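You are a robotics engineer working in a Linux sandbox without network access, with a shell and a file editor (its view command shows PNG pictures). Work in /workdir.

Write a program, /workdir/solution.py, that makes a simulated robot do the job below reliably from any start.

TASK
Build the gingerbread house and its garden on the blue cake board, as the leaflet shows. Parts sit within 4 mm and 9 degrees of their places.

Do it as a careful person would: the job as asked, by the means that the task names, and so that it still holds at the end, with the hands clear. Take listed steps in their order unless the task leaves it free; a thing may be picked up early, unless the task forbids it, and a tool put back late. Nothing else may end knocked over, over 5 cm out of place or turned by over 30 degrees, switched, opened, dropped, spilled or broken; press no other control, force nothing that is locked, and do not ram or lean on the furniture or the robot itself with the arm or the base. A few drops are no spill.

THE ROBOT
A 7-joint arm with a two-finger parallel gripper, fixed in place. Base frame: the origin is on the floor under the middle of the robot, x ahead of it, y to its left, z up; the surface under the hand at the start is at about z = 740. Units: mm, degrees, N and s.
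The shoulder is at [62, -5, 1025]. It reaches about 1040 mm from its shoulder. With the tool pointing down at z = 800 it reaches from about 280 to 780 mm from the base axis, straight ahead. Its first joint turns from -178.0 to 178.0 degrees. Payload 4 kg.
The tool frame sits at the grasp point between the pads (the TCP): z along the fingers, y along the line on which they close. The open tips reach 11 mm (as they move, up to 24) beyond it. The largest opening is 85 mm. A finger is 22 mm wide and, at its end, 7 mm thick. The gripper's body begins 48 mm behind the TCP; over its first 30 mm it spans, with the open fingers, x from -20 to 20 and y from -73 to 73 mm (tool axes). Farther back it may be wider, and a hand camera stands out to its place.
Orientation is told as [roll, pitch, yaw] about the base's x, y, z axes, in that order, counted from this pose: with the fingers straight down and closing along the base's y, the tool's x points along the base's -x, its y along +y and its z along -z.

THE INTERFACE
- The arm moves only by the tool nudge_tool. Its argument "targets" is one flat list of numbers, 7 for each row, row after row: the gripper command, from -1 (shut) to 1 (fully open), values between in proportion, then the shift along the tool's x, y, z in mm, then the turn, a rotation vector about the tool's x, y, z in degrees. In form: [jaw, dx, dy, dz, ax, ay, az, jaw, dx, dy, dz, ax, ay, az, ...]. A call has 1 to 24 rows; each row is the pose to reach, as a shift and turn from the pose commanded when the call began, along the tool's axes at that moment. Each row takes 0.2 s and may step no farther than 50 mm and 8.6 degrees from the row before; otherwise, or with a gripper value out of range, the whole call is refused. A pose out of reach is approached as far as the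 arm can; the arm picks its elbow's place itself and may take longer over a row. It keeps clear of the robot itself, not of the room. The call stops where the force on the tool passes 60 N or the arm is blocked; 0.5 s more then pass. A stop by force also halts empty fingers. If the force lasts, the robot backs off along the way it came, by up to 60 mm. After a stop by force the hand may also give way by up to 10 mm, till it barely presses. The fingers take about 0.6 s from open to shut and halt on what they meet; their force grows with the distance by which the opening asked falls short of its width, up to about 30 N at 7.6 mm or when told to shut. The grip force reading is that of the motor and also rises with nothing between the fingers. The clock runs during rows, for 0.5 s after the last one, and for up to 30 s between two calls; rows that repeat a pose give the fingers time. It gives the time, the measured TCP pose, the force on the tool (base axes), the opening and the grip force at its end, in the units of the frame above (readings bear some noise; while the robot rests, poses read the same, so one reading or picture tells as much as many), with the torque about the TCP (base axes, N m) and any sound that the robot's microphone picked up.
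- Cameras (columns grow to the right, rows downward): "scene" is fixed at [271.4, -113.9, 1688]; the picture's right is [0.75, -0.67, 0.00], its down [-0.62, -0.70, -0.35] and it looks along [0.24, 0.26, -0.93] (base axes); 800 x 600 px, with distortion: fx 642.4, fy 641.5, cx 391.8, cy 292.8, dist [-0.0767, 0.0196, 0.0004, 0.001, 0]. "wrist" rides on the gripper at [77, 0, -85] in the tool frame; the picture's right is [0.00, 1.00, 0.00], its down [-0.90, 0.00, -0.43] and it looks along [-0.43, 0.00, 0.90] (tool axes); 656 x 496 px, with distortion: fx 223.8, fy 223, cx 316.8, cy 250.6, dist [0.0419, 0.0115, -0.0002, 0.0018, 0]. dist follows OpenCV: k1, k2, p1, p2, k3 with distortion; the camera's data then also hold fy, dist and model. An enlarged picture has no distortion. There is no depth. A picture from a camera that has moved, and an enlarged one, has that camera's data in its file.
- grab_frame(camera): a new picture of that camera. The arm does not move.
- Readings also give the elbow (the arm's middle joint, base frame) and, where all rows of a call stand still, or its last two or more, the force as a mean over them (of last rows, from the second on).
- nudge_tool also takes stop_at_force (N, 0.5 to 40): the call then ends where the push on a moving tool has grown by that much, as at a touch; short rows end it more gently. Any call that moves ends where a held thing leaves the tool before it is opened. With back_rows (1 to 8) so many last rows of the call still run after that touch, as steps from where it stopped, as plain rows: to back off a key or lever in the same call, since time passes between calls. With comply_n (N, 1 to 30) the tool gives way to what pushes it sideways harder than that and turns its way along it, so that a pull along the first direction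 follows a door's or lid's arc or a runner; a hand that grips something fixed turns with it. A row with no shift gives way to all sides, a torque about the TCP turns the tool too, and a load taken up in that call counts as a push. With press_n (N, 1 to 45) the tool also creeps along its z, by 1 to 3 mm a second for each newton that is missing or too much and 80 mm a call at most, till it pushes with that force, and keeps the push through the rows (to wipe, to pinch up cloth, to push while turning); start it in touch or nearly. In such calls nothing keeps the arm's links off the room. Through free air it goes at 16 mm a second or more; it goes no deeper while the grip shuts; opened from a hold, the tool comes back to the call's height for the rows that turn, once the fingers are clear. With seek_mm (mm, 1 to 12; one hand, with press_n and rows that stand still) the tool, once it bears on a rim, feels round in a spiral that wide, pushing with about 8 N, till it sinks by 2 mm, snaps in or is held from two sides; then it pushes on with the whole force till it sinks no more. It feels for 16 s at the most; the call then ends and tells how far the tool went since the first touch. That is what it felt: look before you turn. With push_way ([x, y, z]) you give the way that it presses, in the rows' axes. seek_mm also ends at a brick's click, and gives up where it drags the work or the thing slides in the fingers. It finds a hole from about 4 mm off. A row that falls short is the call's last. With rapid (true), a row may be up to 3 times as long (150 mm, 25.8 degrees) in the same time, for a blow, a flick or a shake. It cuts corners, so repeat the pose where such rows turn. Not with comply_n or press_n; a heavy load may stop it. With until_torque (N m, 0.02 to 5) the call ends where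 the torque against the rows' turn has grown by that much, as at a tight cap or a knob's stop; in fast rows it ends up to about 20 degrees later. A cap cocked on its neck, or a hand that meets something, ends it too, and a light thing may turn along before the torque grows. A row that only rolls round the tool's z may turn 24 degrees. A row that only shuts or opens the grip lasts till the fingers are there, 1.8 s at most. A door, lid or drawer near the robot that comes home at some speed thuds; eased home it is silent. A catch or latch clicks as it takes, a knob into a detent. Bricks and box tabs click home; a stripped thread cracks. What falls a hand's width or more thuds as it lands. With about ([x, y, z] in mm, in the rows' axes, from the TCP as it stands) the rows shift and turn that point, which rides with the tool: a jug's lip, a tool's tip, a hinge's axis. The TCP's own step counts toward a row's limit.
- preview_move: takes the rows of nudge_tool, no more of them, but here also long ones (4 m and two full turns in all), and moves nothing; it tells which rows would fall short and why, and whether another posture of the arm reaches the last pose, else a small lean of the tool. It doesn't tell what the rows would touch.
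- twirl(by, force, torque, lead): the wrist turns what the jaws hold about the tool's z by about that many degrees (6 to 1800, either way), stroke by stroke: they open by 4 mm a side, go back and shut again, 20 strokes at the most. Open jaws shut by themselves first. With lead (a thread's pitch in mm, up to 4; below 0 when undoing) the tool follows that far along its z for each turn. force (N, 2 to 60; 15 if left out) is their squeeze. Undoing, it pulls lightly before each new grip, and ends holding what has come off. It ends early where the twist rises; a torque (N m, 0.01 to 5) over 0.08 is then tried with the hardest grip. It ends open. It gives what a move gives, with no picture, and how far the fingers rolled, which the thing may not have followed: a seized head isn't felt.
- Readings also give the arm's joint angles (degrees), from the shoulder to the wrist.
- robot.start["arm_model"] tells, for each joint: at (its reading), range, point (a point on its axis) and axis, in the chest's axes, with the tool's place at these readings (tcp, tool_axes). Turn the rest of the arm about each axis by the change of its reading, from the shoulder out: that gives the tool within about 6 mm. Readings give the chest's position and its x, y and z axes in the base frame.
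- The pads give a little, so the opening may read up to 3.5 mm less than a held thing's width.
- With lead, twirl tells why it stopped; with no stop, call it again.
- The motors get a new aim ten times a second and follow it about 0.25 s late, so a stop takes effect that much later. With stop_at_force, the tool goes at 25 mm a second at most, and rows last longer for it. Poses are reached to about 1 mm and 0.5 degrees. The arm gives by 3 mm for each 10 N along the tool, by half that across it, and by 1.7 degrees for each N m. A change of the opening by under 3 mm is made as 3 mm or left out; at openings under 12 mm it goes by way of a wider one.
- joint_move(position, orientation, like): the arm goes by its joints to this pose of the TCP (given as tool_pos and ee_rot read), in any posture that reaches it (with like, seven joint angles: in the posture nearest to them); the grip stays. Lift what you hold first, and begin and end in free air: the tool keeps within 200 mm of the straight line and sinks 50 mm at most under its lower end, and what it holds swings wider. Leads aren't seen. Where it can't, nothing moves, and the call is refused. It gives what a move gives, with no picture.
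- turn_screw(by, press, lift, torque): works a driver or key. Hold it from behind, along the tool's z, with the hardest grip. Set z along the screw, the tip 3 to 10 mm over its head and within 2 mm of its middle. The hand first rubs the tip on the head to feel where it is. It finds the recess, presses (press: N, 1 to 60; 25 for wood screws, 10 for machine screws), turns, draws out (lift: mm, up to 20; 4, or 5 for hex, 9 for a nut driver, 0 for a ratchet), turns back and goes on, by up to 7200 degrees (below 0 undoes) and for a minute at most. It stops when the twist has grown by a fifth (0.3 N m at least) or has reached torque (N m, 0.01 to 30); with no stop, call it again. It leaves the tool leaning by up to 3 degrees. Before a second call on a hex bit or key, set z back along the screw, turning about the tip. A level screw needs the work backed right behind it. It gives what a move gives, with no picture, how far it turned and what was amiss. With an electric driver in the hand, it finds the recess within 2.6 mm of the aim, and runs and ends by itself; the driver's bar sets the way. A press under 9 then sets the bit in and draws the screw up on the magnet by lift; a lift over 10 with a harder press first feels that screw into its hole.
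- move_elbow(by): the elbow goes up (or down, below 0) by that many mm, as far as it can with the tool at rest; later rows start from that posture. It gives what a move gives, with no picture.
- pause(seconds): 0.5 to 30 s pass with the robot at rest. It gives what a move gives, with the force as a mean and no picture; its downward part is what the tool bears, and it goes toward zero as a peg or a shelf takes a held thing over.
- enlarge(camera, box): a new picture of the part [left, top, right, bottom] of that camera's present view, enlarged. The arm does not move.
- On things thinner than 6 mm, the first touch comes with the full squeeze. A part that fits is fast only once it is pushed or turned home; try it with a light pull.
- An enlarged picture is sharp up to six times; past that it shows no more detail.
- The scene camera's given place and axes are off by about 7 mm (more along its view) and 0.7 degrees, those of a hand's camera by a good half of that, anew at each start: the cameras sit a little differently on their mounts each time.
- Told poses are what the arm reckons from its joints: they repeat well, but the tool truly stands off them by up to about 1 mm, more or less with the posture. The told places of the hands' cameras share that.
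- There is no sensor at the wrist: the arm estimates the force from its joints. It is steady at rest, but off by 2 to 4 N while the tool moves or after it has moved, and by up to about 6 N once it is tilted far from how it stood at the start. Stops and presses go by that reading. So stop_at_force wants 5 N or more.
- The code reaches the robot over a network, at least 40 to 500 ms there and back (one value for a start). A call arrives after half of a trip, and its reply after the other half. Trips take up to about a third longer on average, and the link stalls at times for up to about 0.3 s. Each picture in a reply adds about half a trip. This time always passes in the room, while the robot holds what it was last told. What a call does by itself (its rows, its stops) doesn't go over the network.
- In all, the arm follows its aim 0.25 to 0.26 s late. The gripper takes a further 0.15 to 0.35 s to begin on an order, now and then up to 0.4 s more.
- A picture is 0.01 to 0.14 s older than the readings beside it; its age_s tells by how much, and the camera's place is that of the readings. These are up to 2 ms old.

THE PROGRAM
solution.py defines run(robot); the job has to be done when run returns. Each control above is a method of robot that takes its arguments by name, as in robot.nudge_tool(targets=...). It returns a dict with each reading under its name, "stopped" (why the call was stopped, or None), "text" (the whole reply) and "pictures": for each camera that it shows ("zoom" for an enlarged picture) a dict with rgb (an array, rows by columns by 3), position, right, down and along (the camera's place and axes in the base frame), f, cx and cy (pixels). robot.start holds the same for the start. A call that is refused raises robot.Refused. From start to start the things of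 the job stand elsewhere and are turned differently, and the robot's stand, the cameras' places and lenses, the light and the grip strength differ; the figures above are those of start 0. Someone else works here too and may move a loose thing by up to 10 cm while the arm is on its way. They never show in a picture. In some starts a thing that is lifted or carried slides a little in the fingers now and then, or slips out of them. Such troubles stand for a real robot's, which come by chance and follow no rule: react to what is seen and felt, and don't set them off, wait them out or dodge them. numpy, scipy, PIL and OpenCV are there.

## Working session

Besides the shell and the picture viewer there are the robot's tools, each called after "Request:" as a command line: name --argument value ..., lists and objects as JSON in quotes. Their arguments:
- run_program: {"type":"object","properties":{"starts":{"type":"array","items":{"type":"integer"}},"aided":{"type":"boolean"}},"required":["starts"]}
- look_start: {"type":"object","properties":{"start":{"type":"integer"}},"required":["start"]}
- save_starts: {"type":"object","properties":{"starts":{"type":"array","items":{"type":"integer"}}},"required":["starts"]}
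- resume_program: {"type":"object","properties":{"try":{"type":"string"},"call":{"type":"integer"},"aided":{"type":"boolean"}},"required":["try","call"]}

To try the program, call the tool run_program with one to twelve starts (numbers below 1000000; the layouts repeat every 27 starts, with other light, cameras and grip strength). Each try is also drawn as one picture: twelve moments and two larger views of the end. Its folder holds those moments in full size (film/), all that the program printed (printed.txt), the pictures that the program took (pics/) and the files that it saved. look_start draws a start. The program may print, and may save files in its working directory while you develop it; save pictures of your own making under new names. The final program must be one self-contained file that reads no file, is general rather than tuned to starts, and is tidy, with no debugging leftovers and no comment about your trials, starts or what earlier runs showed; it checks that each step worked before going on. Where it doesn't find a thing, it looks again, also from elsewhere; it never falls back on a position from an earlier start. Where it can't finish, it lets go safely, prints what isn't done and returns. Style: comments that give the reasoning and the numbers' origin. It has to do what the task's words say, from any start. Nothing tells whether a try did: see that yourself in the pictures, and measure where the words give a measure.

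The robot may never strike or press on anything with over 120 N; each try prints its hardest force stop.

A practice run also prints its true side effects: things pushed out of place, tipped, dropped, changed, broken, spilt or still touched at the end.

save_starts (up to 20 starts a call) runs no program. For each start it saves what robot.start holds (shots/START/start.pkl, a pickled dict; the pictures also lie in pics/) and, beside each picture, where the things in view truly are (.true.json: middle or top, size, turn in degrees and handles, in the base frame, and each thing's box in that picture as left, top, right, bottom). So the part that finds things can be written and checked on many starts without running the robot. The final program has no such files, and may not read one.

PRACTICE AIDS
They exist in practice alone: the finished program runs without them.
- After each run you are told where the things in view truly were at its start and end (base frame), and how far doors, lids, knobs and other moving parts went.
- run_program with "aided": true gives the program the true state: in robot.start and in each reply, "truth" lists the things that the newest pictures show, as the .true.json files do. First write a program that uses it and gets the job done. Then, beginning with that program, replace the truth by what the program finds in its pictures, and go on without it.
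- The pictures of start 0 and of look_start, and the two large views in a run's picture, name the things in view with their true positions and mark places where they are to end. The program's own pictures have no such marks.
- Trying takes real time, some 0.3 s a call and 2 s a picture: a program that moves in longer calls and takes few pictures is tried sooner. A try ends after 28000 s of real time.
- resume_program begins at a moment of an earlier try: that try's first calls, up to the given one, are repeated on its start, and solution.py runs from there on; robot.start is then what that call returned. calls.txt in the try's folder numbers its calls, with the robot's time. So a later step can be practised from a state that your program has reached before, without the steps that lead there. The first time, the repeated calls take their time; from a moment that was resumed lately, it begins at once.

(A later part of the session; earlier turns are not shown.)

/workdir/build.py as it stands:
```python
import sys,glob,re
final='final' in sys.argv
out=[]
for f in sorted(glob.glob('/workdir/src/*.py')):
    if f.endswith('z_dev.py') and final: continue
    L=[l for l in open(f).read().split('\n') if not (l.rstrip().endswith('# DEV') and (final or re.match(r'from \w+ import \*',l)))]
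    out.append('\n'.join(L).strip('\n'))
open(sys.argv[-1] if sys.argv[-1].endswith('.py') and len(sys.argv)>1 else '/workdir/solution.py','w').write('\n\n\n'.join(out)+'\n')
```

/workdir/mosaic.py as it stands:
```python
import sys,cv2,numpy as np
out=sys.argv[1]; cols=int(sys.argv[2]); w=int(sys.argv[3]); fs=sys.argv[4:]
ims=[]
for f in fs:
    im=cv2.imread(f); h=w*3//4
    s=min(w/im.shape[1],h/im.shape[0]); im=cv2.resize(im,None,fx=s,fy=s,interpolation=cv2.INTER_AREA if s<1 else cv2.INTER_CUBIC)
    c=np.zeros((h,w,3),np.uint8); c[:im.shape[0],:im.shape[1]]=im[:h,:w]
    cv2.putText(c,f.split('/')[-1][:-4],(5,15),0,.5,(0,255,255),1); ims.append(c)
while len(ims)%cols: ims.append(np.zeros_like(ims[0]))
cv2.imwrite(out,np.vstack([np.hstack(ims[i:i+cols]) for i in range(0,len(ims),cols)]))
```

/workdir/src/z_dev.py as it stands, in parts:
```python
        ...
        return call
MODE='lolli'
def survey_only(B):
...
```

```bash
cd /workdir && sed -i "s/^MODE='lolli'/MODE='full'/" src/z_dev.py && for s in 202 205; do grep -v "   arm" runs/043_start$s/log.txt | grep -E "plan|stick|hold|off by|left|SETBACK|seated" | head -30; done; cat replay.py | sed -n 1,200p | grep -n "show\|def \|argv"
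```

```text
[16/5] slotted holder q0.79/0.64 s0.58 n1638 at [493.9 504.6 750. ] ypr [ 1.2 -0.   0. ]
[16/6] flat holder q0.77/0.73 s0.53 n1839 at [516.1  35.8 750. ] ypr [0.3 0.  0. ]
[70/15] slotted holder q0.79/0.69 s0.58 n3241 at [492.8 498.4 750. ] ypr [ 1. -0.  0.]
[82/20] flat holder q0.75/0.68 s0.54 n4006 at [512.6  31.4 750.2] ypr [ 0.  0. -0.]
[82/21] confirm left side piece q0.95/0.89 s0.67 n300 at [357.9 495.9 750. ] ypr [91. -0.  0.]
[82/22] confirm left roof q0.90/0.84 s0.65 n1216 at [477.5  31.5 749.5] ypr [-0.  -0.2 -0.2]
[82/25] confirm left fence q0.99/0.94 s0.79 n286 at [372.2  31.5 750.3] ypr [90.  -0.   0.1]
[104/31] plan red lollipop 11.68 board w 20.20 tilts 37.24 55.00
[104/33] plan red lollipop 15.63 board w 20.20 tilts 62.10 45.00
[104/43] plan red lollipop 14.65 flat holder w 22.60 tilts 0.27 0.92
[136/44] hold q0.99/0.87 s0.67 n149 [ 0.76 -0.22  0.5   0.07  0.12  0.17] true-est [0.6 1.2 0.9] tilt 0/0 yaw 0.0/-0
[139/44] hold q0.97/0.87 s0.62 n129 [ 0.91 -0.25  0.5   0.08  0.02  0.18] true-est [0.7 0.3 1. ] tilt 1/0 yaw 0.0/-0
[139/45] off by 0.43 0.43
[142/45] seated 0.55 0.43
[151/46] left 1.53 0.19 TRUE [ -62.5 -287.6  -85.2] tilt 0
[162/50] plan red lollipop 11.59 board w 20.20 tilts 37.01 55.00
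[162/52] plan red lollipop 15.17 board w 20.20 tilts 61.87 45.00
[162/62] plan red lollipop 14.63 flat holder w 22.60 tilts 0.04 0.92
[197/64] hold q0.92/0.77 s0.65 n136 [-0.07 -0.53  0.18 -0.31  1.04  0.25] true-est [0.7 1.1 0.9] tilt 0/1 yaw 0.0/-0
[200/64] hold q0.85/0.58 s0.60 n127 [-0.05 -0.45  0.24 -0.2   1.01  0.29] true-est [0.6 0.1 1.2] tilt 1/0 yaw 0.0/-0
[200/64] off by 0.54 0.33
[203/64] seated 0.54 0.37
[212/65] left 1.73 0.67 TRUE [ -62.5 -287.6  -85.2] tilt 0
[222/69] plan red lollipop 11.67 board w 20.20 tilts 37.30 55.00
[222/71] plan red lollipop 15.41 board w 20.20 tilts 62.16 45.00
[222/81] plan red lollipop 14.63 flat holder w 22.60 tilts 0.36 0.92
[258/82] hold q0.93/0.71 s0.60 n144 [-0.03  0.06  0.27  0.46  0.25  0.14] true-est [1.2 0.7 0.9] tilt 0/0 yaw 0.0/0
[261/83] hold q0.89/0.62 s0.52 n130 [-0.01  0.06  0.24  0.47  0.24  0.13] true-est [0.9 0.3 1.4] tilt 1/0 yaw 0.0/0
[261/83] off by 0.32 0.23
[264/83] seated 0.29 0.23
[21/6] slotted holder q0.80/0.58 s0.60 n1867 at [516.6 339.4 750.1] ypr [-0.1 -0.   0. ]
[21/7] flat holder q0.79/0.71 s0.53 n1843 at [ 534.1 -112.   750. ] ypr [ 0.8 -0.   0. ]
[68/16] slotted holder q0.79/0.70 s0.60 n3662 at [513.3 338.3 750.3] ypr [-0.1 -0.   0. ]
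[78/21] flat holder q0.77/0.72 s0.54 n3981 at [ 531.2 -111.3  750.2] ypr [0.9 0.  0. ]
[78/22] confirm left side piece q0.93/0.81 s0.74 n380 at [377.9 338.5 750.1] ypr [89.8 -0.1  0.1]
[78/23] confirm left roof q0.86/0.79 s0.62 n830 at [ 496.1 -111.7  749. ] ypr [ 0.9 -0.1 -0.3]
[78/26] confirm left fence q0.92/0.77 s0.71 n354 at [ 390.4 -113.3  750.1] ypr [90.8 -0.1  0.9]
[78/27] plan red lollipop 0.00 board w 22 tilts 2.70 0.02
[102/28] hold q0.97/0.93 s0.72 n98 [-0.51  0.45 -0.61  0.09  1.22  0.12] true-est [ 0.6  0.3 -0.2] tilt 2/1 yaw -58.0/32
[102/28] stick [-0.4 -1.2  0. ] 7.01 0.27
[104/28] hold q0.98/0.96 s0.73 n97 [-0.43  0.46 -0.77  0.09  1.05  0.11] true-est [ 0.4  0.1 -0.4] tilt 0/0 yaw -58.0/32
[107/29] hold q0.96/0.93 s0.68 n96 [-0.42  0.45 -0.77  0.11  1.28  0.11] true-est [ 0.4  0.3 -0.5] tilt 0/0 yaw -58.0/32
[107/29] off by 0.55 0.17
[110/29] hold q0.96/0.92 s0.65 n88 [-0.42  0.44 -0.75 -0.11 -0.11  0.11] true-est [ 0.9 -0.4  0.2] tilt 1/1 yaw -58.0/32
[112/30] seated 0.55 0.16
[118/31] left 0.87 5.13 TRUE [ 2.1 -0.3  0.5] tilt 5
[118/32] plan yellow lollipop 0.01 board w 22 tilts 4.59 0.00
[130/32] hold q0.97/0.93 s0.63 n97 [-0.44  0.35 -0.26 -0.39  1.41  0.02] true-est [0.  0.4 0.1] tilt 2/1 yaw -43.0/47
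[130/32] stick [-0.8 -1.6  0. ] 6.03 0.27
[133/32] hold q0.98/0.96 s0.63 n97 [-0.41  0.44 -0.34 -0.33  1.31  0.01] true-est [ 0.8  0.1 -0.3] tilt 0/0 yaw -43.0/47
[135/33] hold q0.98/0.96 s0.64 n95 [-0.39  0.41 -0.36 -0.35  1.37  0.02] true-est [ 0.7  0.3 -0.1] tilt 0/0 yaw -43.0/47
[135/33] off by 0.66 0.13
[139/33] hold q0.96/0.90 s0.62 n90 [-0.34  0.4  -0.38 -0.3   0.82  0.02] true-est [ 0.1 -0.8 -0.5] tilt 1/1 yaw -43.0/47
[141/33] seated 0.48 0.11
[146/35] left 0.76 0.07 TRUE [0.2 0.2 0.5] tilt 0
[146/35] SETBACK red lollipop no grip can move the red lollipop
[155/36] slotted holder q0.78/0.56 s0.60 n1842 at [513.4 338.2 750.2] ypr [-0.1 -0.   0. ]
[155/37] flat holder q0.88/0.71 s0.61 n1541 at [ 530.9 -111.3  750.1] ypr [ 0.9 -0.   0. ]
[155/37] confirm left side piece q0.95/0.92 s0.76 n162 at [378.1 338.5 750. ] ypr [90.1 -0.2  0.2]
[155/38] confirm left roof q0.86/0.68 s0.59 n352 at [ 496.2 -111.7  749. ] ypr [ 0.9 -0.2 -0.1]
2:def load():
8:    def __init__(s,d,limit=10**9):
12:    def fill(s,r):
22:    def __getattr__(s,name):
23:        def call(**kw):
34:def truth(start):
40:def replay(d,show=True,limit=10**9,m=None):
43:    m._state.update(dir=o,show=show,n=0)
48:if __name__=='__main__': replay(sys.argv[1].rstrip('/'),limit=int(sys.argv[2]) if len(sys.argv)>2 else 10**9)
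```

```bash
cd /workdir && python build.py && grep -n "^MODE" solution.py
```

```text
2471:MODE='full'
```

Request:
run_program --starts '[202,204,205,152,206,207]' --aided true

```text
start 202: the program ran to its end; ended at 683 s after 290 calls; force stops 0; side effects: none; picture: runs/044_start202/film.png
truly, at the start (base frame, mm): blue cake board middle [475.0, 269.0, 754.0], turned 7.0 degrees; gingerbread window gable middle [583.0, 500.0, 803.0], turned -89.0 degrees; gingerbread door gable middle [628.0, 501.0, 803.0], turned -89.0 degrees; gingerbread side piece middle [358.0, 497.0, 781.0], turned -89.0 degrees; gingerbread side piece middle [403.0, 497.0, 781.0], turned -89.0 degrees; gingerbread roof piece middle [478.0, 32.0, 762.0], turned 0.0 degrees; gingerbread roof piece middle [570.0, 32.0, 762.0], turned 0.0 degrees; gingerbread chimney middle [648.0, 32.0, 768.0], turned -90.0 degrees; forked tree half middle [493.0, 499.0, 783.0], turned -89.0 degrees; pointed tree half middle [538.0, 500.0, 793.0], turned -89.0 degrees; gingerbread figure middle [448.0, 498.0, 783.0], turned -89.0 degrees; red lollipop middle [687.0, 106.0, 748.0], turned 37.0 degrees; yellow lollipop middle [650.0, 77.0, 784.0], turned -90.0 degrees; gingerbread fence middle [373.0, 32.0, 766.0], turned -90.0 degrees; gingerbread fence middle [415.0, 32.0, 766.0], turned -90.0 degrees; slotted holder middle [493.0, 499.0, 749.0], turned -89.0 degrees
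truly, at the end (base frame, mm): blue cake board middle [475.0, 269.0, 754.0], turned 7.0 degrees; gingerbread window gable middle [463.0, 359.0, 807.0], turned -173.0 degrees; gingerbread door gable middle [472.0, 282.0, 807.0], turned -173.0 degrees; gingerbread roof piece middle [431.0, 315.0, 847.0], turned 7.0 degrees; gingerbread roof piece middle [505.0, 325.0, 847.0], turned 7.0 degrees; gingerbread chimney middle [468.0, 320.0, 875.0], turned -173.0 degrees; forked tree half middle [391.0, 227.0, 787.0], turned -173.0 degrees; pointed tree half middle [391.0, 226.0, 797.0], turned -83.0 degrees; gingerbread figure middle [559.0, 249.0, 787.0], turned -173.0 degrees; red lollipop middle [458.0, 207.0, 788.0], turned -156.0 degrees; yellow lollipop middle [507.0, 216.0, 788.0], turned -68.0 degrees; gingerbread fence middle [414.0, 163.0, 770.0], turned -173.0 degrees; gingerbread fence middle [557.0, 180.0, 770.0], turned -173.0 degrees; flat holder middle [513.0, 32.0, 752.0], turned -90.0 degrees; leaflet middle [843.0, 307.0, 873.0], turned -87.0 degrees; folded t-shirt middle [563.0, -153.0, 771.0], turned -89.0 degrees
All parts are in their places.

start 204: the program ran to its end; ended at 634 s after 296 calls; force stops 0; side effects: none; picture: runs/044_start204/film.png
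truly, at the start (base frame, mm): blue cake board middle [293.0, 524.0, 754.0], turned -43.0 degrees; gingerbread window gable middle [168.0, 729.0, 803.0], turned -46.0 degrees; gingerbread door gable middle [200.0, 760.0, 803.0], turned -46.0 degrees; gingerbread side piece middle [7.0, 571.0, 781.0], turned -46.0 degrees; gingerbread side piece middle [39.0, 603.0, 781.0], turned -46.0 degrees; gingerbread roof piece middle [386.0, 290.0, 762.0], turned 45.0 degrees; gingerbread roof piece middle [451.0, 355.0, 762.0], turned 45.0 degrees; gingerbread chimney middle [506.0, 410.0, 768.0], turned -45.0 degrees; forked tree half middle [104.0, 666.0, 783.0], turned -46.0 degrees; pointed tree half middle [136.0, 697.0, 793.0], turned -46.0 degrees; gingerbread figure middle [72.0, 634.0, 783.0], turned -46.0 degrees; red lollipop middle [539.0, 376.0, 784.0], turned -45.0 degrees; yellow lollipop middle [499.0, 476.0, 752.0], turned 116.0 degrees; gingerbread fence middle [312.0, 216.0, 766.0], turned -45.0 degrees; gingerbread fence middle [342.0, 245.0, 766.0], turned -45.0 degrees; slotted holder middle [104.0, 666.0, 749.0], turned -46.0 degrees
truly, at the end (base frame, mm): blue cake board middle [293.0, 524.0, 754.0], turned -43.0 degrees; gingerbread window gable middle [356.0, 590.0, 807.0], turned -43.0 degrees; gingerbread door gable middle [302.0, 534.0, 807.0], turned -43.0 degrees; gingerbread roof piece middle [303.0, 588.0, 847.0], turned 136.0 degrees; gingerbread roof piece middle [357.0, 537.0, 847.0], turned 137.0 degrees; gingerbread chimney middle [330.0, 562.0, 875.0], turned 136.0 degrees; forked tree half middle [208.0, 561.0, 787.0], turned -43.0 degrees; pointed tree half middle [209.0, 561.0, 797.0], turned -133.0 degrees; gingerbread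 figure middle [333.0, 446.0, 787.0], turned -44.0 degrees; red lollipop middle [234.0, 497.0, 788.0], turned 1.0 degrees; yellow lollipop middle [271.0, 463.0, 788.0], turned 118.0 degrees; gingerbread fence middle [173.0, 503.0, 770.0], turned 137.0 degrees; gingerbread fence middle [278.0, 404.0, 770.0], turned 137.0 degrees; dolly peg middle [-71.0, 637.0, 747.0], turned -40.0 degrees
All parts are in their places.

start 205: the program ran to its end; ended at 717 s after 359 calls; force stops 0; side effects: none; picture: runs/044_start205/film.png
truly, at the start (base frame, mm): blue cake board middle [537.0, 121.0, 754.0], turned -88.0 degrees; gingerbread window gable middle [603.0, 338.0, 803.0], turned -90.0 degrees; gingerbread door gable middle [648.0, 338.0, 803.0], turned -90.0 degrees; gingerbread side piece middle [378.0, 338.0, 781.0], turned -90.0 degrees; gingerbread side piece middle [423.0, 338.0, 781.0], turned -90.0 degrees; gingerbread roof piece middle [496.0, -112.0, 762.0], turned 1.0 degrees; gingerbread roof piece middle [588.0, -110.0, 762.0], turned 1.0 degrees; gingerbread chimney middle [666.0, -109.0, 768.0], turned -89.0 degrees; forked tree half middle [513.0, 338.0, 783.0], turned -90.0 degrees; pointed tree half middle [558.0, 338.0, 793.0], turned -90.0 degrees; gingerbread figure middle [468.0, 338.0, 783.0], turned -90.0 degrees; red lollipop middle [666.0, -157.0, 784.0], turned -89.0 degrees; yellow lollipop middle [667.0, -64.0, 784.0], turned -89.0 degrees; gingerbread fence middle [391.0, -114.0, 766.0], turned -89.0 degrees; gingerbread fence middle [433.0, -113.0, 766.0], turned -89.0 degrees; slotted holder middle [513.0, 338.0, 749.0], turned -90.0 degrees
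truly, at the end (base frame, mm): blue cake board middle [537.0, 121.0, 754.0], turned -88.0 degrees; gingerbread window gable middle [628.0, 124.0, 807.0], turned 92.0 degrees; gingerbread door gable middle [550.0, 121.0, 807.0], turned 92.0 degrees; gingerbread side piece middle [588.0, 167.0, 785.0], turned -178.0 degrees; gingerbread side piece middle [591.0, 79.0, 785.0], turned -178.0 degrees; gingerbread roof piece middle [588.0, 160.0, 847.0], turned -88.0 degrees; gingerbread roof piece middle [590.0, 85.0, 847.0], turned 92.0 degrees; gingerbread chimney middle [589.0, 123.0, 876.0], turned 92.0 degrees; forked tree half middle [503.0, 208.0, 787.0], turned -88.0 degrees; pointed tree half middle [503.0, 208.0, 797.0], turned -178.0 degrees; gingerbread figure middle [510.0, 37.0, 787.0], turned -88.0 degrees; red lollipop middle [479.0, 143.0, 788.0], turned -60.0 degrees; yellow lollipop middle [482.0, 94.0, 788.0], turned -73.0 degrees; gingerbread fence middle [437.0, 189.0, 770.0], turned 92.0 degrees; gingerbread fence middle [442.0, 45.0, 770.0], turned 92.0 degrees; slotted holder middle [513.0, 338.0, 749.0], turned -90.0 degrees
All parts are in their places.

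start 152: the program ran to its end; ended at 677 s after 323 calls; force stops 0; side effects: none; picture: runs/044_start152/film.png
truly, at the start (base frame, mm): blue cake board middle [238.0, 464.0, 754.0], turned 38.0 degrees; gingerbread window gable middle [160.0, 700.0, 803.0], turned -47.0 degrees; gingerbread door gable middle [193.0, 730.0, 803.0], turned -47.0 degrees; gingerbread side piece middle [-4.0, 546.0, 781.0], turned -47.0 degrees; gingerbread side piece middle [29.0, 577.0, 781.0], turned -47.0 degrees; gingerbread roof piece middle [386.0, 290.0, 762.0], turned 45.0 degrees; gingerbread roof piece middle [451.0, 355.0, 762.0], turned 45.0 degrees; gingerbread chimney middle [551.0, 424.0, 758.0], turned -45.0 degrees; forked tree half middle [94.0, 638.0, 783.0], turned -47.0 degrees; pointed tree half middle [127.0, 669.0, 793.0], turned -47.0 degrees; gingerbread figure middle [61.0, 608.0, 783.0], turned -47.0 degrees; red lollipop middle [508.0, 463.0, 752.0], turned 143.0 degrees; yellow lollipop middle [486.0, 411.0, 760.0], turned 119.0 degrees; gingerbread fence middle [312.0, 216.0, 766.0], turned -45.0 degrees; gingerbread fence middle [342.0, 245.0, 766.0], turned -45.0 degrees; flat holder middle [411.0, 315.0, 752.0], turned -45.0 degrees
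truly, at the end (base frame, mm): blue cake board middle [238.0, 464.0, 754.0], turned 38.0 degrees; gingerbread window gable middle [182.0, 537.0, 807.0], turned -142.0 degrees; gingerbread door gable middle [230.0, 475.0, 807.0], turned -142.0 degrees; gingerbread side piece middle [171.0, 479.0, 785.0], turned -52.0 degrees; gingerbread side piece middle [241.0, 533.0, 785.0], turned -52.0 degrees; gingerbread roof piece middle [177.0, 483.0, 847.0], turned 38.0 degrees; gingerbread roof piece middle [236.0, 528.0, 847.0], turned 38.0 degrees; gingerbread chimney middle [207.0, 506.0, 876.0], turned 38.0 degrees; forked tree half middle [189.0, 385.0, 787.0], turned -142.0 degrees; pointed tree half middle [189.0, 386.0, 797.0], turned -52.0 degrees; gingerbread figure middle [321.0, 490.0, 787.0], turned -142.0 degrees; red lollipop middle [256.0, 402.0, 788.0], turned -104.0 degrees; yellow lollipop middle [295.0, 432.0, 788.0], turned -144.0 degrees; gingerbread fence middle [241.0, 342.0, 770.0], turned 38.0 degrees; gingerbread fence middle [355.0, 431.0, 770.0], turned 38.0 degrees; slotted holder middle [94.0, 638.0, 749.0], turned -47.0 degrees
All parts are in their places.

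start 206: the program ran to its end; ended at 697 s after 313 calls; force stops 0; side effects: none; picture: runs/044_start206/film.png
truly, at the start (base frame, mm): blue cake board middle [238.0, 464.0, 754.0], turned 38.0 degrees; gingerbread window gable middle [160.0, 700.0, 803.0], turned -47.0 degrees; gingerbread door gable middle [193.0, 731.0, 803.0], turned -47.0 degrees; gingerbread side piece middle [-4.0, 546.0, 781.0], turned -47.0 degrees; gingerbread side piece middle [28.0, 577.0, 781.0], turned -47.0 degrees; gingerbread roof piece middle [386.0, 290.0, 762.0], turned 45.0 degrees; gingerbread roof piece middle [451.0, 355.0, 762.0], turned 45.0 degrees; gingerbread chimney middle [551.0, 424.0, 758.0], turned -45.0 degrees; forked tree half middle [94.0, 638.0, 783.0], turned -47.0 degrees; pointed tree half middle [127.0, 669.0, 793.0], turned -47.0 degrees; gingerbread figure middle [61.0, 608.0, 783.0], turned -47.0 degrees; red lollipop middle [508.0, 463.0, 752.0], turned 143.0 degrees; yellow lollipop middle [486.0, 411.0, 760.0], turned 119.0 degrees; gingerbread fence middle [312.0, 216.0, 766.0], turned -45.0 degrees; gingerbread fence middle [341.0, 245.0, 766.0], turned -45.0 degrees; flat holder middle [411.0, 315.0, 752.0], turned -45.0 degrees
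truly, at the end (base frame, mm): blue cake board middle [238.0, 464.0, 754.0], turned 38.0 degrees; gingerbread window gable middle [183.0, 537.0, 807.0], turned -142.0 degrees; gingerbread door gable middle [230.0, 475.0, 807.0], turned -142.0 degrees; gingerbread side piece middle [171.0, 479.0, 785.0], turned -52.0 degrees; gingerbread side piece middle [240.0, 533.0, 785.0], turned -52.0 degrees; gingerbread roof piece middle [177.0, 482.0, 847.0], turned 38.0 degrees; gingerbread roof piece middle [236.0, 529.0, 847.0], turned 37.0 degrees; gingerbread chimney middle [207.0, 506.0, 876.0], turned 37.0 degrees; forked tree half middle [189.0, 386.0, 787.0], turned -142.0 degrees; pointed tree half middle [189.0, 386.0, 797.0], turned -52.0 degrees; gingerbread figure middle [321.0, 490.0, 787.0], turned -142.0 degrees; red lollipop middle [256.0, 402.0, 788.0], turned -124.0 degrees; yellow lollipop middle [296.0, 433.0, 788.0], turned -127.0 degrees; gingerbread fence middle [241.0, 342.0, 770.0], turned 38.0 degrees; gingerbread fence middle [356.0, 431.0, 770.0], turned 38.0 degrees; slotted holder middle [94.0, 638.0, 749.0], turned -47.0 degrees
All parts are in their places.

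start 207: the program ran to its end; ended at 591 s after 292 calls; force stops 0; side effects: none; picture: runs/044_start207/film.png
truly, at the start (base frame, mm): blue cake board middle [460.0, 249.0, 754.0], turned -91.0 degrees; gingerbread window gable middle [578.0, 487.0, 803.0], turned -91.0 degrees; gingerbread door gable middle [623.0, 486.0, 803.0], turned -91.0 degrees; gingerbread side piece middle [353.0, 491.0, 781.0], turned -91.0 degrees; gingerbread side piece middle [398.0, 490.0, 781.0], turned -91.0 degrees; gingerbread roof piece middle [428.0, 32.0, 762.0], turned 0.0 degrees; gingerbread roof piece middle [520.0, 32.0, 762.0], turned 0.0 degrees; gingerbread chimney middle [598.0, 32.0, 768.0], turned -90.0 degrees; forked tree half middle [488.0, 488.0, 783.0], turned -91.0 degrees; pointed tree half middle [533.0, 487.0, 793.0], turned -91.0 degrees; gingerbread figure middle [443.0, 489.0, 783.0], turned -91.0 degrees; red lollipop middle [597.0, -16.0, 784.0], turned -90.0 degrees; yellow lollipop middle [664.0, 111.0, 748.0], turned 60.0 degrees; gingerbread fence middle [323.0, 32.0, 766.0], turned -90.0 degrees; gingerbread fence middle [365.0, 32.0, 766.0], turned -90.0 degrees; folded t-shirt middle [513.0, -153.0, 771.0], turned -89.0 degrees
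truly, at the end (base frame, mm): blue cake board middle [460.0, 249.0, 754.0], turned -91.0 degrees; gingerbread window gable middle [551.0, 246.0, 807.0], turned -92.0 degrees; gingerbread door gable middle [473.0, 249.0, 807.0], turned -91.0 degrees; gingerbread side piece middle [513.0, 292.0, 785.0], turned 178.0 degrees; gingerbread side piece middle [511.0, 204.0, 785.0], turned 179.0 degrees; gingerbread roof piece middle [513.0, 285.0, 847.0], turned -92.0 degrees; gingerbread roof piece middle [510.0, 210.0, 847.0], turned 88.0 degrees; gingerbread chimney middle [512.0, 247.0, 875.0], turned -92.0 degrees; forked tree half middle [430.0, 338.0, 787.0], turned -91.0 degrees; pointed tree half middle [430.0, 338.0, 797.0], turned 179.0 degrees; gingerbread figure middle [428.0, 167.0, 787.0], turned -92.0 degrees; red lollipop middle [401.0, 276.0, 788.0], turned -47.0 degrees; yellow lollipop middle [400.0, 225.0, 788.0], turned -172.0 degrees; gingerbread fence middle [364.0, 324.0, 770.0], turned -91.0 degrees; gingerbread fence middle [360.0, 180.0, 770.0], turned -91.0 degrees; flat holder middle [462.0, 32.0, 752.0], turned -90.0 degrees
yellow lollipop: it isn't where it was
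All parts are in their places.
```

```bash
cd /workdir && python dev/sum.py runs/044_*; python dev/lolli.py 44; for d in runs/044_*; do echo $d; grep -E "\] stick" $d/log.txt; done; for s in 152 202 204 207; do python replay.py runs/044_start$s >/dev/null 2>&1 & [ $s = 202 ] && wait; done; wait; ls runs/044_*/re/*stick*
```

```text
== runs/044_start152 plans 16 end [677/111]
   389 plan red lollipop 15.32 flat holder w 22.60 tilts 7.36 19.08
   479 plan yellow lollipop 12.75 flat holder w 22.60 tilts 0.26 0.92
   537 slid q0.92/0.75 s0.58 n51 [-4.03 -0.12  3.51 -0.47 -1.13 -0.8 ] true-est [ 0.3 -0.2  5.5] tilt 1/1 yaw -144.0/-22
   540 yellow lollipop: hold q0.87/0.69 s0.44 n53 [ true-est [-0.3  0.4  4.6] tilt 1/0 yaw -144.0
   542 yellow lollipop: hold q0.87/0.69 s0.44 n53 [ true-est [-0.5  0.3  5.3] tilt 1/0 yaw -144.0
   546 yellow lollipop: hold q0.92/0.77 s0.50 n49 [ true-est [-0.7 -0.6  5.2] tilt 1/2 yaw -144.0
== runs/044_start202 plans 15 end [682/87]
   420 plan red lollipop 14.68 flat holder w 22.60 tilts 0.13 0.92
== runs/044_start204 plans 15 end [634/84]
   252 right roof: hold q0.79/0.09 s0.56 n118  true-est [-0.5  1.1  0.5] tilt 38/36 yaw 137.
   252 slid q0.91/0.62 s0.73 n113 [-2.08  0.19  0.42 -0.06 -0.61  0.11] true-est [0.9 1.1 0.8] tilt 38/38 yaw 137.0/137
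   407 plan yellow lollipop 15.64 flat holder w 22.60 tilts 8.59 19.08
== runs/044_start205 plans 18 end [717/88]
   114 window gable: left 5.19 4.08 TRUE [-0.1  0.   3. ] tilt 4
   183 door gable: left 5.27 4.04 TRUE [ 0.4 -0.   3. ] tilt 4
   224 door gable: left 4.72 4.16 TRUE [-0.6  0.   3. ] tilt 4
   473 forked tree half: left 5.14 7.20 TRUE [-1.   0.8  3. ] tilt 7
   596 yellow lollipop: left 1.01 7.36 TRUE [1.3 2.2 0.5] tilt 6
== runs/044_start206 plans 16 end [696/112]
   397 plan red lollipop 15.29 flat holder w 22.60 tilts 7.22 19.08
   492 plan yellow lollipop 12.73 flat holder w 22.60 tilts 0.31 0.92
   556 slid q0.93/0.80 s0.57 n54 [-5.58 -0.12  5.49 -1.13 -1.71 -1.09] true-est [ 1.1 -0.3  6.2] tilt 2/2 yaw -126.0/-22
   559 yellow lollipop: hold q0.90/0.75 s0.46 n57 [ true-est [ 1.3 -1.1  5.9] tilt 1/0 yaw -126.0
   561 yellow lollipop: hold q0.93/0.81 s0.43 n56 [ true-est [ 0.6 -1.2  6.4] tilt 1/0 yaw -126.0
   565 yellow lollipop: hold q0.90/0.69 s0.47 n50 [ true-est [ 0.8 -0.4  6.3] tilt 1/1 yaw -126.0
== runs/044_start207 plans 15 end [591/109]
   370 plan yellow lollipop 11.75 board w 22.58 tilts 35.31 45.00
   398 yellow lollipop: hold q0.97/0.93 s0.53 n34 [ true-est [-0.1 -0.   0.5] tilt 3/0 yaw 102.0/
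   401 yellow lollipop: hold q0.93/0.82 s0.47 n41 [ true-est [-1.5 -0.1  1. ] tilt 5/1 yaw 103.0/
   403 yellow lollipop: hold q0.87/0.53 s0.46 n54 [ true-est [-3.5  1.4  0.8] tilt 5/5 yaw 103.0/
   407 yellow lollipop: hold q0.95/0.79 s0.50 n37 [ true-est [-0.6  0.   3.6] tilt 6/1 yaw 103.0/
   409    arm [402.7, 209.1, 819.3] [-13.3, 46.1, -96.4] o20.3 g0.1 F[0.3, 0.2, 1.2] q[-16, 46, -20, 118, -52, 43, 136] stopped in row 5: the held thing left
   426 SETBACK yellow lollipop it isn't where it was
   449 plan yellow lollipop 11.97 board w 20.20 tilts 48.76 55.00
044_start152 r w22.0 t24/55 OK   dF 0.6 dg 0.3 e0.2 dF 0.2 dg 0.2 e0.5 | -0.73,-0.88 -0.89,-1.75 -0.93,-0.95 -0.92,-0.52
044_start152 y w22.0 t25/55 OK   dF-0.4 dg-0.4 e0.4 dF-0.2 dg-1.0 e0.5 | -1.16,-0.76 -4.03,-1.3 -4.02,-1.37 -3.95,-3.04
044_start202 r w22.0 t25/55 OK   dF-1.3 dg-0.1 e0.3 dF-0.5 dg-0.5 e0.3 | -0.01,-0.19 -0.07,-0.29 -0.09,-0.2 -0.02,-1.82
044_start202 y w22.0 t 4/ 0 OK   dF 0.6 dg 0.2 e0.5 dF 0.7 dg 0.5 e0.3 | 0.37,-0.32 0.35,-0.31 0.36,-0.32 0.43,0.15
044_start204 r w22.0 t 2/ 0 OK   dF-0.3 dg-0.6 e0.7 dF 2.3 dg-0.8 e1.2 | -1.12,0.42 -1.05,0.45 -1.07,0.43 -0.95,-0.66
044_start204 y w22.0 t25/55 OK   dF 0.3 dg 0.0 e1.1 dF 0.3 dg 0.1 e0.3 | -1.42,-1.3 -1.51,-2.55 -1.45,-1.17 -1.53,-0.83
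044_start205 r w22.0 t 3/ 0 OK   dF-0.6 dg-0.6 e0.5 dF-1.0 dg-0.3 e0.6 | -0.03,0.38 0.11,0.28 0.04,-0.02 0.07,-0.85
044_start205 y w22.0 t 4/ 0 OK   dF 0.7 dg 0.0 e0.4 dF 0.2 dg-0.2 e0.3 | -0.03,1.3 0.03,1.26 0.05,1.39 0.06,0.78
044_start206 r w22.0 t25/55 OK   dF 2.7 dg-0.4 e0.6 dF 0.3 dg 0.5 e0.4 | -1.32,-0.65 -1.43,-0.76 -1.47,-0.66 -1.39,-1.87
044_start206 y w22.0 t25/55 OK   dF 1.7 dg 0.4 e0.5 dF 1.8 dg 0.5 e0.2 | -1.57,-1.21 -5.45,-2.31 -5.48,-2.09 -5.43,-2.81
044_start207 r w22.0 t 3/ 0 OK   dF 0.6 dg 0.3 e0.8 dF 0.5 dg 0.6 e0.6 | 0.15,1.27 0.21,1.21 0.23,1.35 0.23,1.19
044_start207 y w22.6 t35/45 MISS dF 4.5 dg-0.4 e1.7 dF 0.0 dg-4.7 e1.1 | -0.85,0.28 -0.77,-3.31 -0.67,-7.55 -0.31,-2.19
044_start207 y w20.2 t49/55 OK   dF-0.4 dg 0.8 e0.6 dF 0.0 dg-0.2 e0.4 | 0.28,-0.2 0.37,-0.2 0.36,-0.23 0.34,-0.3
13
runs/044_start152
[455/84] stick [ 0.4 -0.8  0. ] 2.47 0.24
[537/99] stick [ 0.  -0.4  0. ] 2.30 0.23
runs/044_start202
[485/70] stick [ 0.  -0.8  0. ] 3.24 0.22
[524/74] stick [ 0.8 -0.4  0. ] 6.80 0.31
runs/044_start204
[380/53] stick [ 0.4 -1.2  0. ] 6.61 0.26
[476/72] stick [-1.2 -1.6  0. ] 2.41 0.34
runs/044_start205
[552/72] stick [-0.4 -0.8  0. ] 7.19 0.29
[580/76] stick [ 0.  -1.2  0. ] 6.71 0.28
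runs/044_start206
[466/83] stick [ 0.4 -0.8  0. ] 2.22 0.23
[556/99] stick [ 0.  -0.4  0. ] 2.49 0.23
runs/044_start207
[347/52] stick [-0.4 -2.   0. ] 6.87 0.30
[398/69] stick [-1.6 -2.8  0. ] 0.19 0.03
[484/97] stick [-0.4 -0.4  0. ] 4.31 0.31
runs/044_start152/re/069_stick.jpg
runs/044_start152/re/085_stick.jpg
runs/044_start202/re/067_stick.jpg
runs/044_start202/re/074_stick.jpg
runs/044_start204/re/058_stick.jpg
runs/044_start204/re/074_stick.jpg
runs/044_start207/re/058_stick.jpg
runs/044_start207/re/067_stick.jpg
runs/044_start207/re/081_stick.jpg
```

```bash
cd /workdir && python mosaic.py /tmp/m.jpg 4 400 runs/044_*/re/*stick* runs/044_start207/re/06[89]_* runs/044_start207/re/070_*; grep -v "   arm" runs/044_start207/log.txt | sed -n '/^\[370/,/^\[449/p' | cut -c1-200 | head -40; grep -v "   arm" runs/044_start152/log.txt | sed -n '/^\[51[0-9]/,/^\[555/p' | cut -c1-200
```

```text
[370/55] study yellow lollipop q0.98/0.98 s0.65 n226 at [660.2 134.6 751.7] ypr [-79.4 -80.3  -0.3] true-est [ 0.3 -0.5 -0.8] tilt 80/80 yaw 60.0/-79
[370/69] plan yellow lollipop 11.75 board w 22.58 tilts 35.31 45.00
[389/69] confirm yellow lollipop q0.95/0.90 s0.48 n81 at [660.2 134.6 751.5] ypr [-79.7 -80.2  -0.2]
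[389/69] take true-est [ 0.6 -0.3 -0.7] tilt 80/80 yaw 60.0/-80
[393/69] pinch 22.58 2.00 22.30 5.00
[398/69] hold q0.97/0.93 s0.53 n34 [-0.85  0.28 -0.08  0.12  0.28  0.48] true-est [-0.1 -0.   0.5] tilt 3/0 yaw 102.0/-77
[398/69] stick [-1.6 -2.8  0. ] 0.19 0.03
[401/70] hold q0.93/0.82 s0.47 n41 [-0.77  0.26 -0.12  0.08 -3.31  1.27] true-est [-1.5 -0.1  1. ] tilt 5/1 yaw 103.0/-76
[401/70] board q0.66/0.22 s0.41 n406 at [459.6 248.8 754. ] ypr [-91.5  -0.    0. ]
[403/70] hold q0.87/0.53 s0.46 n54 [-0.67  0.1  -0.06  0.74 -7.55  2.64] true-est [-3.5  1.4  0.8] tilt 5/5 yaw 103.0/-76
[403/70] board q0.66/0.14 s0.44 n390 at [459.7 248.6 754. ] ypr [-91.5  -0.    0. ]
[403/70] off by 0.56 0.33
[407/70] hold q0.95/0.79 s0.50 n37 [-0.31 -0.02 -0.06  0.79 -2.19  1.96] true-est [-0.6  0.   3.6] tilt 6/1 yaw 103.0/-76
[409/71] seated 0.78 0.09
[412/71] MOVED yellow lollipop [400.0, 190.0, 767.0] -149.00 95 pic 71
[416/71] board q0.70/0.35 s0.44 n506 at [459.7 248.8 754. ] ypr [-91.5  -0.    0. ]
[416/71] board q0.90/0.77 s0.50 n176 at [459.7 249.9 754. ] ypr [-91.4  -0.   -0. ]
[416/72] study yellow lollipop q0.19/0.00 s0.04 n129 at [406.8 227.9 810.4] ypr [-76.8  -0.   -7.2] true-est [ 35.3  -9.7 -21.5] tilt 95/7 yaw -149.0/-77
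[416/72]   candidate q0.00/0.00 s0.00 n0 at [404.2 143.5 730.6] ypr [-113.6   38.8   -5.9] -51.38
[416/72]   candidate q0.00/0.00 s0.00 n0 at [403.9 143.6 730.9] ypr [-149.    15.9   -5.5] -61.24
[416/72]   candidate q0.00/0.00 s0.00 n0 at [402.9 149.2 739.8] ypr [-105.8   35.     0.2] -44.72
[416/72]   candidate q0.00/0.00 s0.00 n0 at [402.7 148.6 738.9] ypr [-155.4   15.    -6.9] -53.40
[426/73] board q0.87/0.40 s0.58 n102 at [459.9 249.6 754. ] ypr [-91.5   0.    0. ]
[426/73] board q0.76/0.43 s0.30 n117 at [459.5 249.7 754. ] ypr [-91.4  -0.   -0. ]
[426/74] study yellow lollipop q0.12/0.11 s0.03 n275 at [394.6 224.4 810.4] ypr [-76.7   0.6   6.8] true-est [ 35.2  -7.7 -18.9] tilt 95/7 yaw -149.0/-77
[426/75]   candidate q0.00/0.00 s0.00 n0 at [403.7 145.5 733.5] ypr [-113.5   40.9   -6.6] -47.23
[426/75]   candidate q0.00/0.00 s0.00 n0 at [403.7 144.9 732.8] ypr [-148.2   15.7   -5. ] -59.43
[426/75]   candidate q0.00/0.00 s0.00 n0 at [402.2 151.2 742.8] ypr [-114.2   29.1   -1.9] -44.73
[426/75]   candidate q0.00/0.00 s0.00 n0 at [402.2 150.1 741.6] ypr [-161.    13.9   -7.9] -50.86
[426/75] SETBACK yellow lollipop it isn't where it was
[438/76] board q0.91/0.87 s0.65 n3371 at [459.3 249.7 754.3] ypr [-91.4  -0.   -0. ]
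[438/76] slotted holder q0.66/0.51 s0.41 n240 at [487.  487.6 750. ] ypr [-2.1 -0.  -0. ]
[438/76] flat holder q0.57/0.17 s0.44 n267 at [462.6  31.9 750. ] ypr [-0.1  0.   0. ]
[438/77] confirm window gable q0.84/0.52 s0.34 n48 at [549.8 247.  753.9] ypr [88.5 -0.1  0.2]
[438/77] confirm door gable q0.55/0.53 s0.20 n130 at [472.7 249.  753.9] ypr [88.8 -0.  -0.3]
[438/77] confirm left side piece q0.00/0.00 s0.00 n0 at [512.2 292.2 754. ] ypr [-1.6  0.  -0.6]
[438/77] confirm right side piece q0.92/0.92 s0.21 n5 at [509.9 205.8 754.3] ypr [-1.5  0.2  0. ]
[438/77] confirm left roof q0.71/0.36 s0.48 n416 at [512.1 276.9 836.5] ypr [-91.8 -38.6  -0.1]
[438/78] confirm right roof q0.80/0.58 s0.62 n430 at [509.8 219.  835.9] ypr [ 88.3 -38.    0.3]
[438/78] confirm chimney q0.99/0.96 s0.82 n176 at [511.  247.7 857.4] ypr [88.2  0.5 -0.3]
[512/96] MOVED yellow lollipop [401.0, 306.0, 757.0] 132.00 80 pic 80
[516/96] study yellow lollipop q0.98/0.98 s0.41 n230 at [417.9 322.4 762.2] ypr [-136.2  -79.8    2.3] true-est [-0.9 -0.9 -0.7] tilt 80/80 yaw 132.0/-136
[516/96] left 0.60 1.57 TRUE [   8.1 -166.7  -30.6] tilt 80
[521/97] study yellow lollipop q0.96/0.92 s0.51 n223 at [417.8 322.2 762.4] ypr [-133.8  -80.4    0.2] true-est [-1.4 -1.  -0.5] tilt 80/80 yaw 132.0/-134
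[521/98] plan yellow lollipop 6.62 board w 22.00 tilts 25.41 55.00
[525/98] confirm yellow lollipop q0.98/0.93 s0.49 n94 at [418.  322.2 761.9] ypr [-133.6  -80.1   -0.1]
[525/98] take true-est [-0.8 -1.1 -0.5] tilt 80/80 yaw 132.0/-134
[529/98] pinch 22.00 2.00 22.40 4.70
[537/98] hold q0.96/0.82 s0.40 n49 [-1.16 -0.12 -0.21 -0.48 -0.76 -0.89] true-est [-1.  -0.3  1. ] tilt 1/1 yaw -144.0/-22
[537/99] slid q0.92/0.75 s0.58 n51 [-4.03 -0.12  3.51 -0.47 -1.13 -0.8 ] true-est [ 0.3 -0.2  5.5] tilt 1/1 yaw -144.0/-22
[537/99] stick [ 0.  -0.4  0. ] 2.30 0.23
[540/99] hold q0.87/0.69 s0.44 n53 [-4.03 -0.1   3.57 -0.46 -1.3  -0.76] true-est [-0.3  0.4  4.6] tilt 1/0 yaw -144.0/-22
[540/99] board q0.88/0.76 s0.50 n351 at [239.6 463.6 753.8] ypr [37.8 -0.  -0. ]
[542/99] hold q0.87/0.69 s0.44 n53 [-4.02 -0.09  3.53 -0.72 -1.37 -1.18] true-est [-0.5  0.3  5.3] tilt 1/0 yaw -144.0/-22
[542/99] board q0.87/0.72 s0.55 n377 at [239.7 463.5 753.9] ypr [37.8 -0.  -0. ]
[542/99] off by 0.32 0.12
[546/100] hold q0.92/0.77 s0.50 n49 [-3.95 -0.07  3.51 -0.55 -3.04 -0.88] true-est [-0.7 -0.6  5.2] tilt 1/2 yaw -144.0/-22
[548/100] seated 0.65 0.12
[551/100] MOVED yellow lollipop [295.0, 432.0, 788.0] -144.00 6 pic 89
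[555/100] board q0.81/0.67 s0.46 n639 at [239.7 463.3 753.9] ypr [37.8 -0.   0. ]
```

View /tmp/m.jpg

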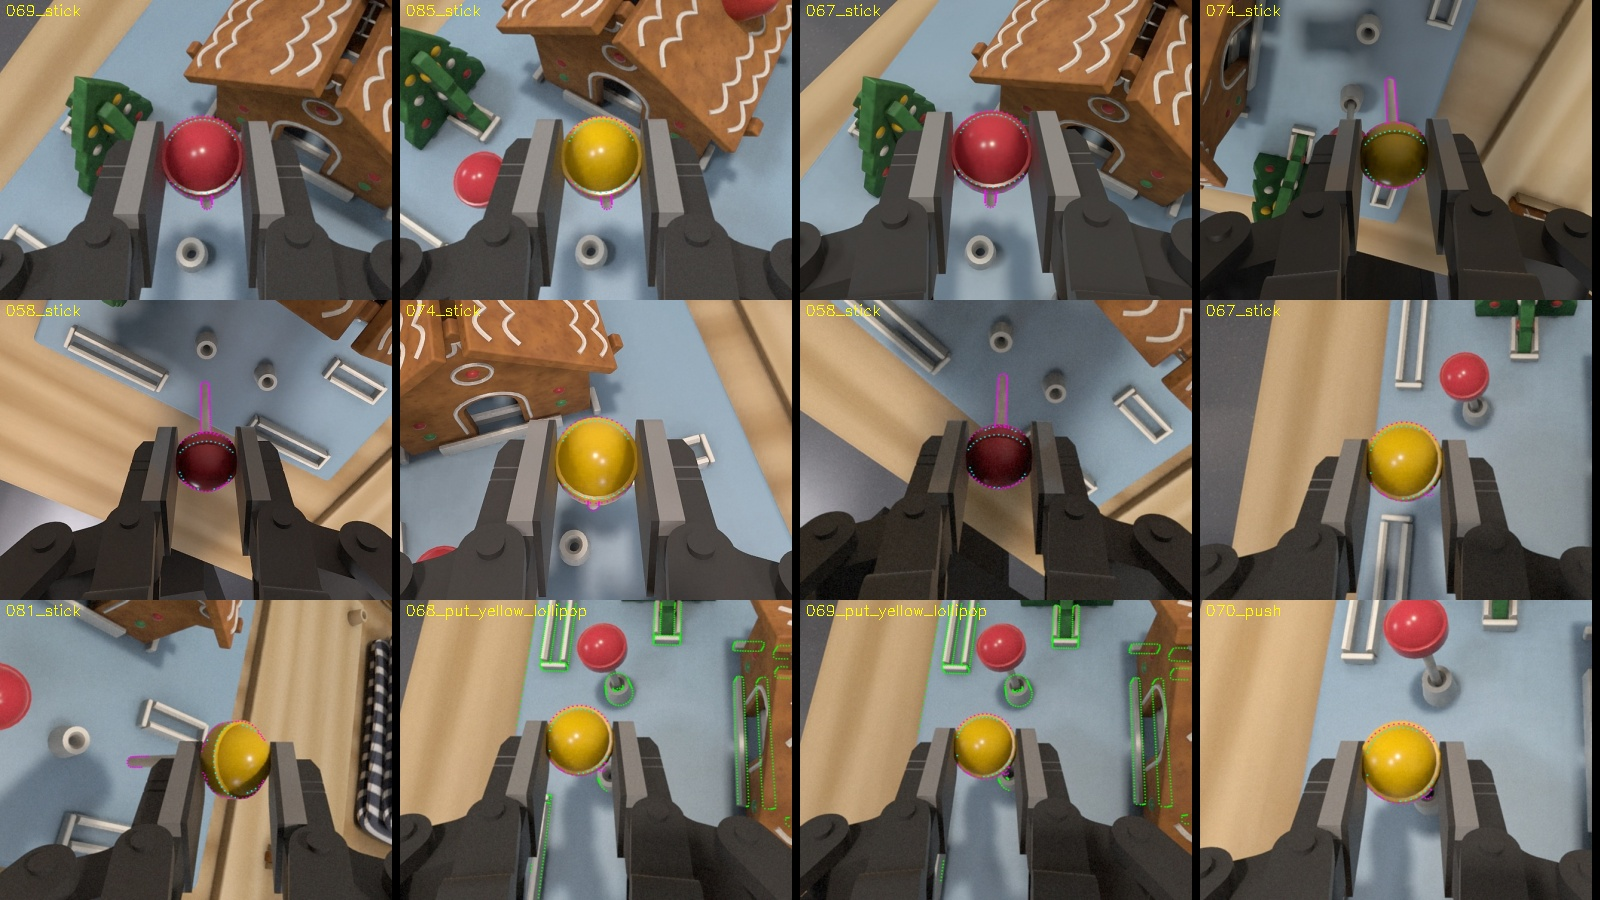

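```bash
cd /workdir && sed -n '/^\[8[0-9]\//,/^\[114/p' runs/044_start205/log.txt | sed -n '/plan window/,$p' | cut -c1-210 | head -50; cat dev/landings.py
```

```text
import glob,re,collections,sys
tab=collections.defaultdict(lambda:[0,0,[]])
for f in sorted(glob.glob('/workdir/runs/0*/log.txt')):
    d=f.split('/')[-2]
    if int(d[:3])<int(sys.argv[1]): continue
    cf='corner_first' in open(f.replace('log.txt','solution.py')).read()
    part=None
    for l in open(f):
        s=l[l.index(']')+2:] if ']' in l else ''
        if s.startswith('plan'):
            m=re.match(r'plan ([a-z ]+) ',s); part=m[1] if m and 'board' in s else None
        elif s.startswith('left ') and s[5].isdigit() and part:
            a=s.split(); k=part.replace('left ','').replace('right ','')
            bad=float(a[1])>3.3 or float(a[2])>(7.5 if 'lolli' in part else 3)
            t=tab[k,cf]; t[0]+=1; t[1]+=bad
            if bad: t[2].append(d.replace('_start',':')+' '+(s[s.index('TRUE')+5:].strip() if 'TRUE' in s else '%s/%s'%(a[1],a[2])))
for k in sorted(tab): print(k,tab[k][:2],'; '.join(tab[k][2])[:600])
```

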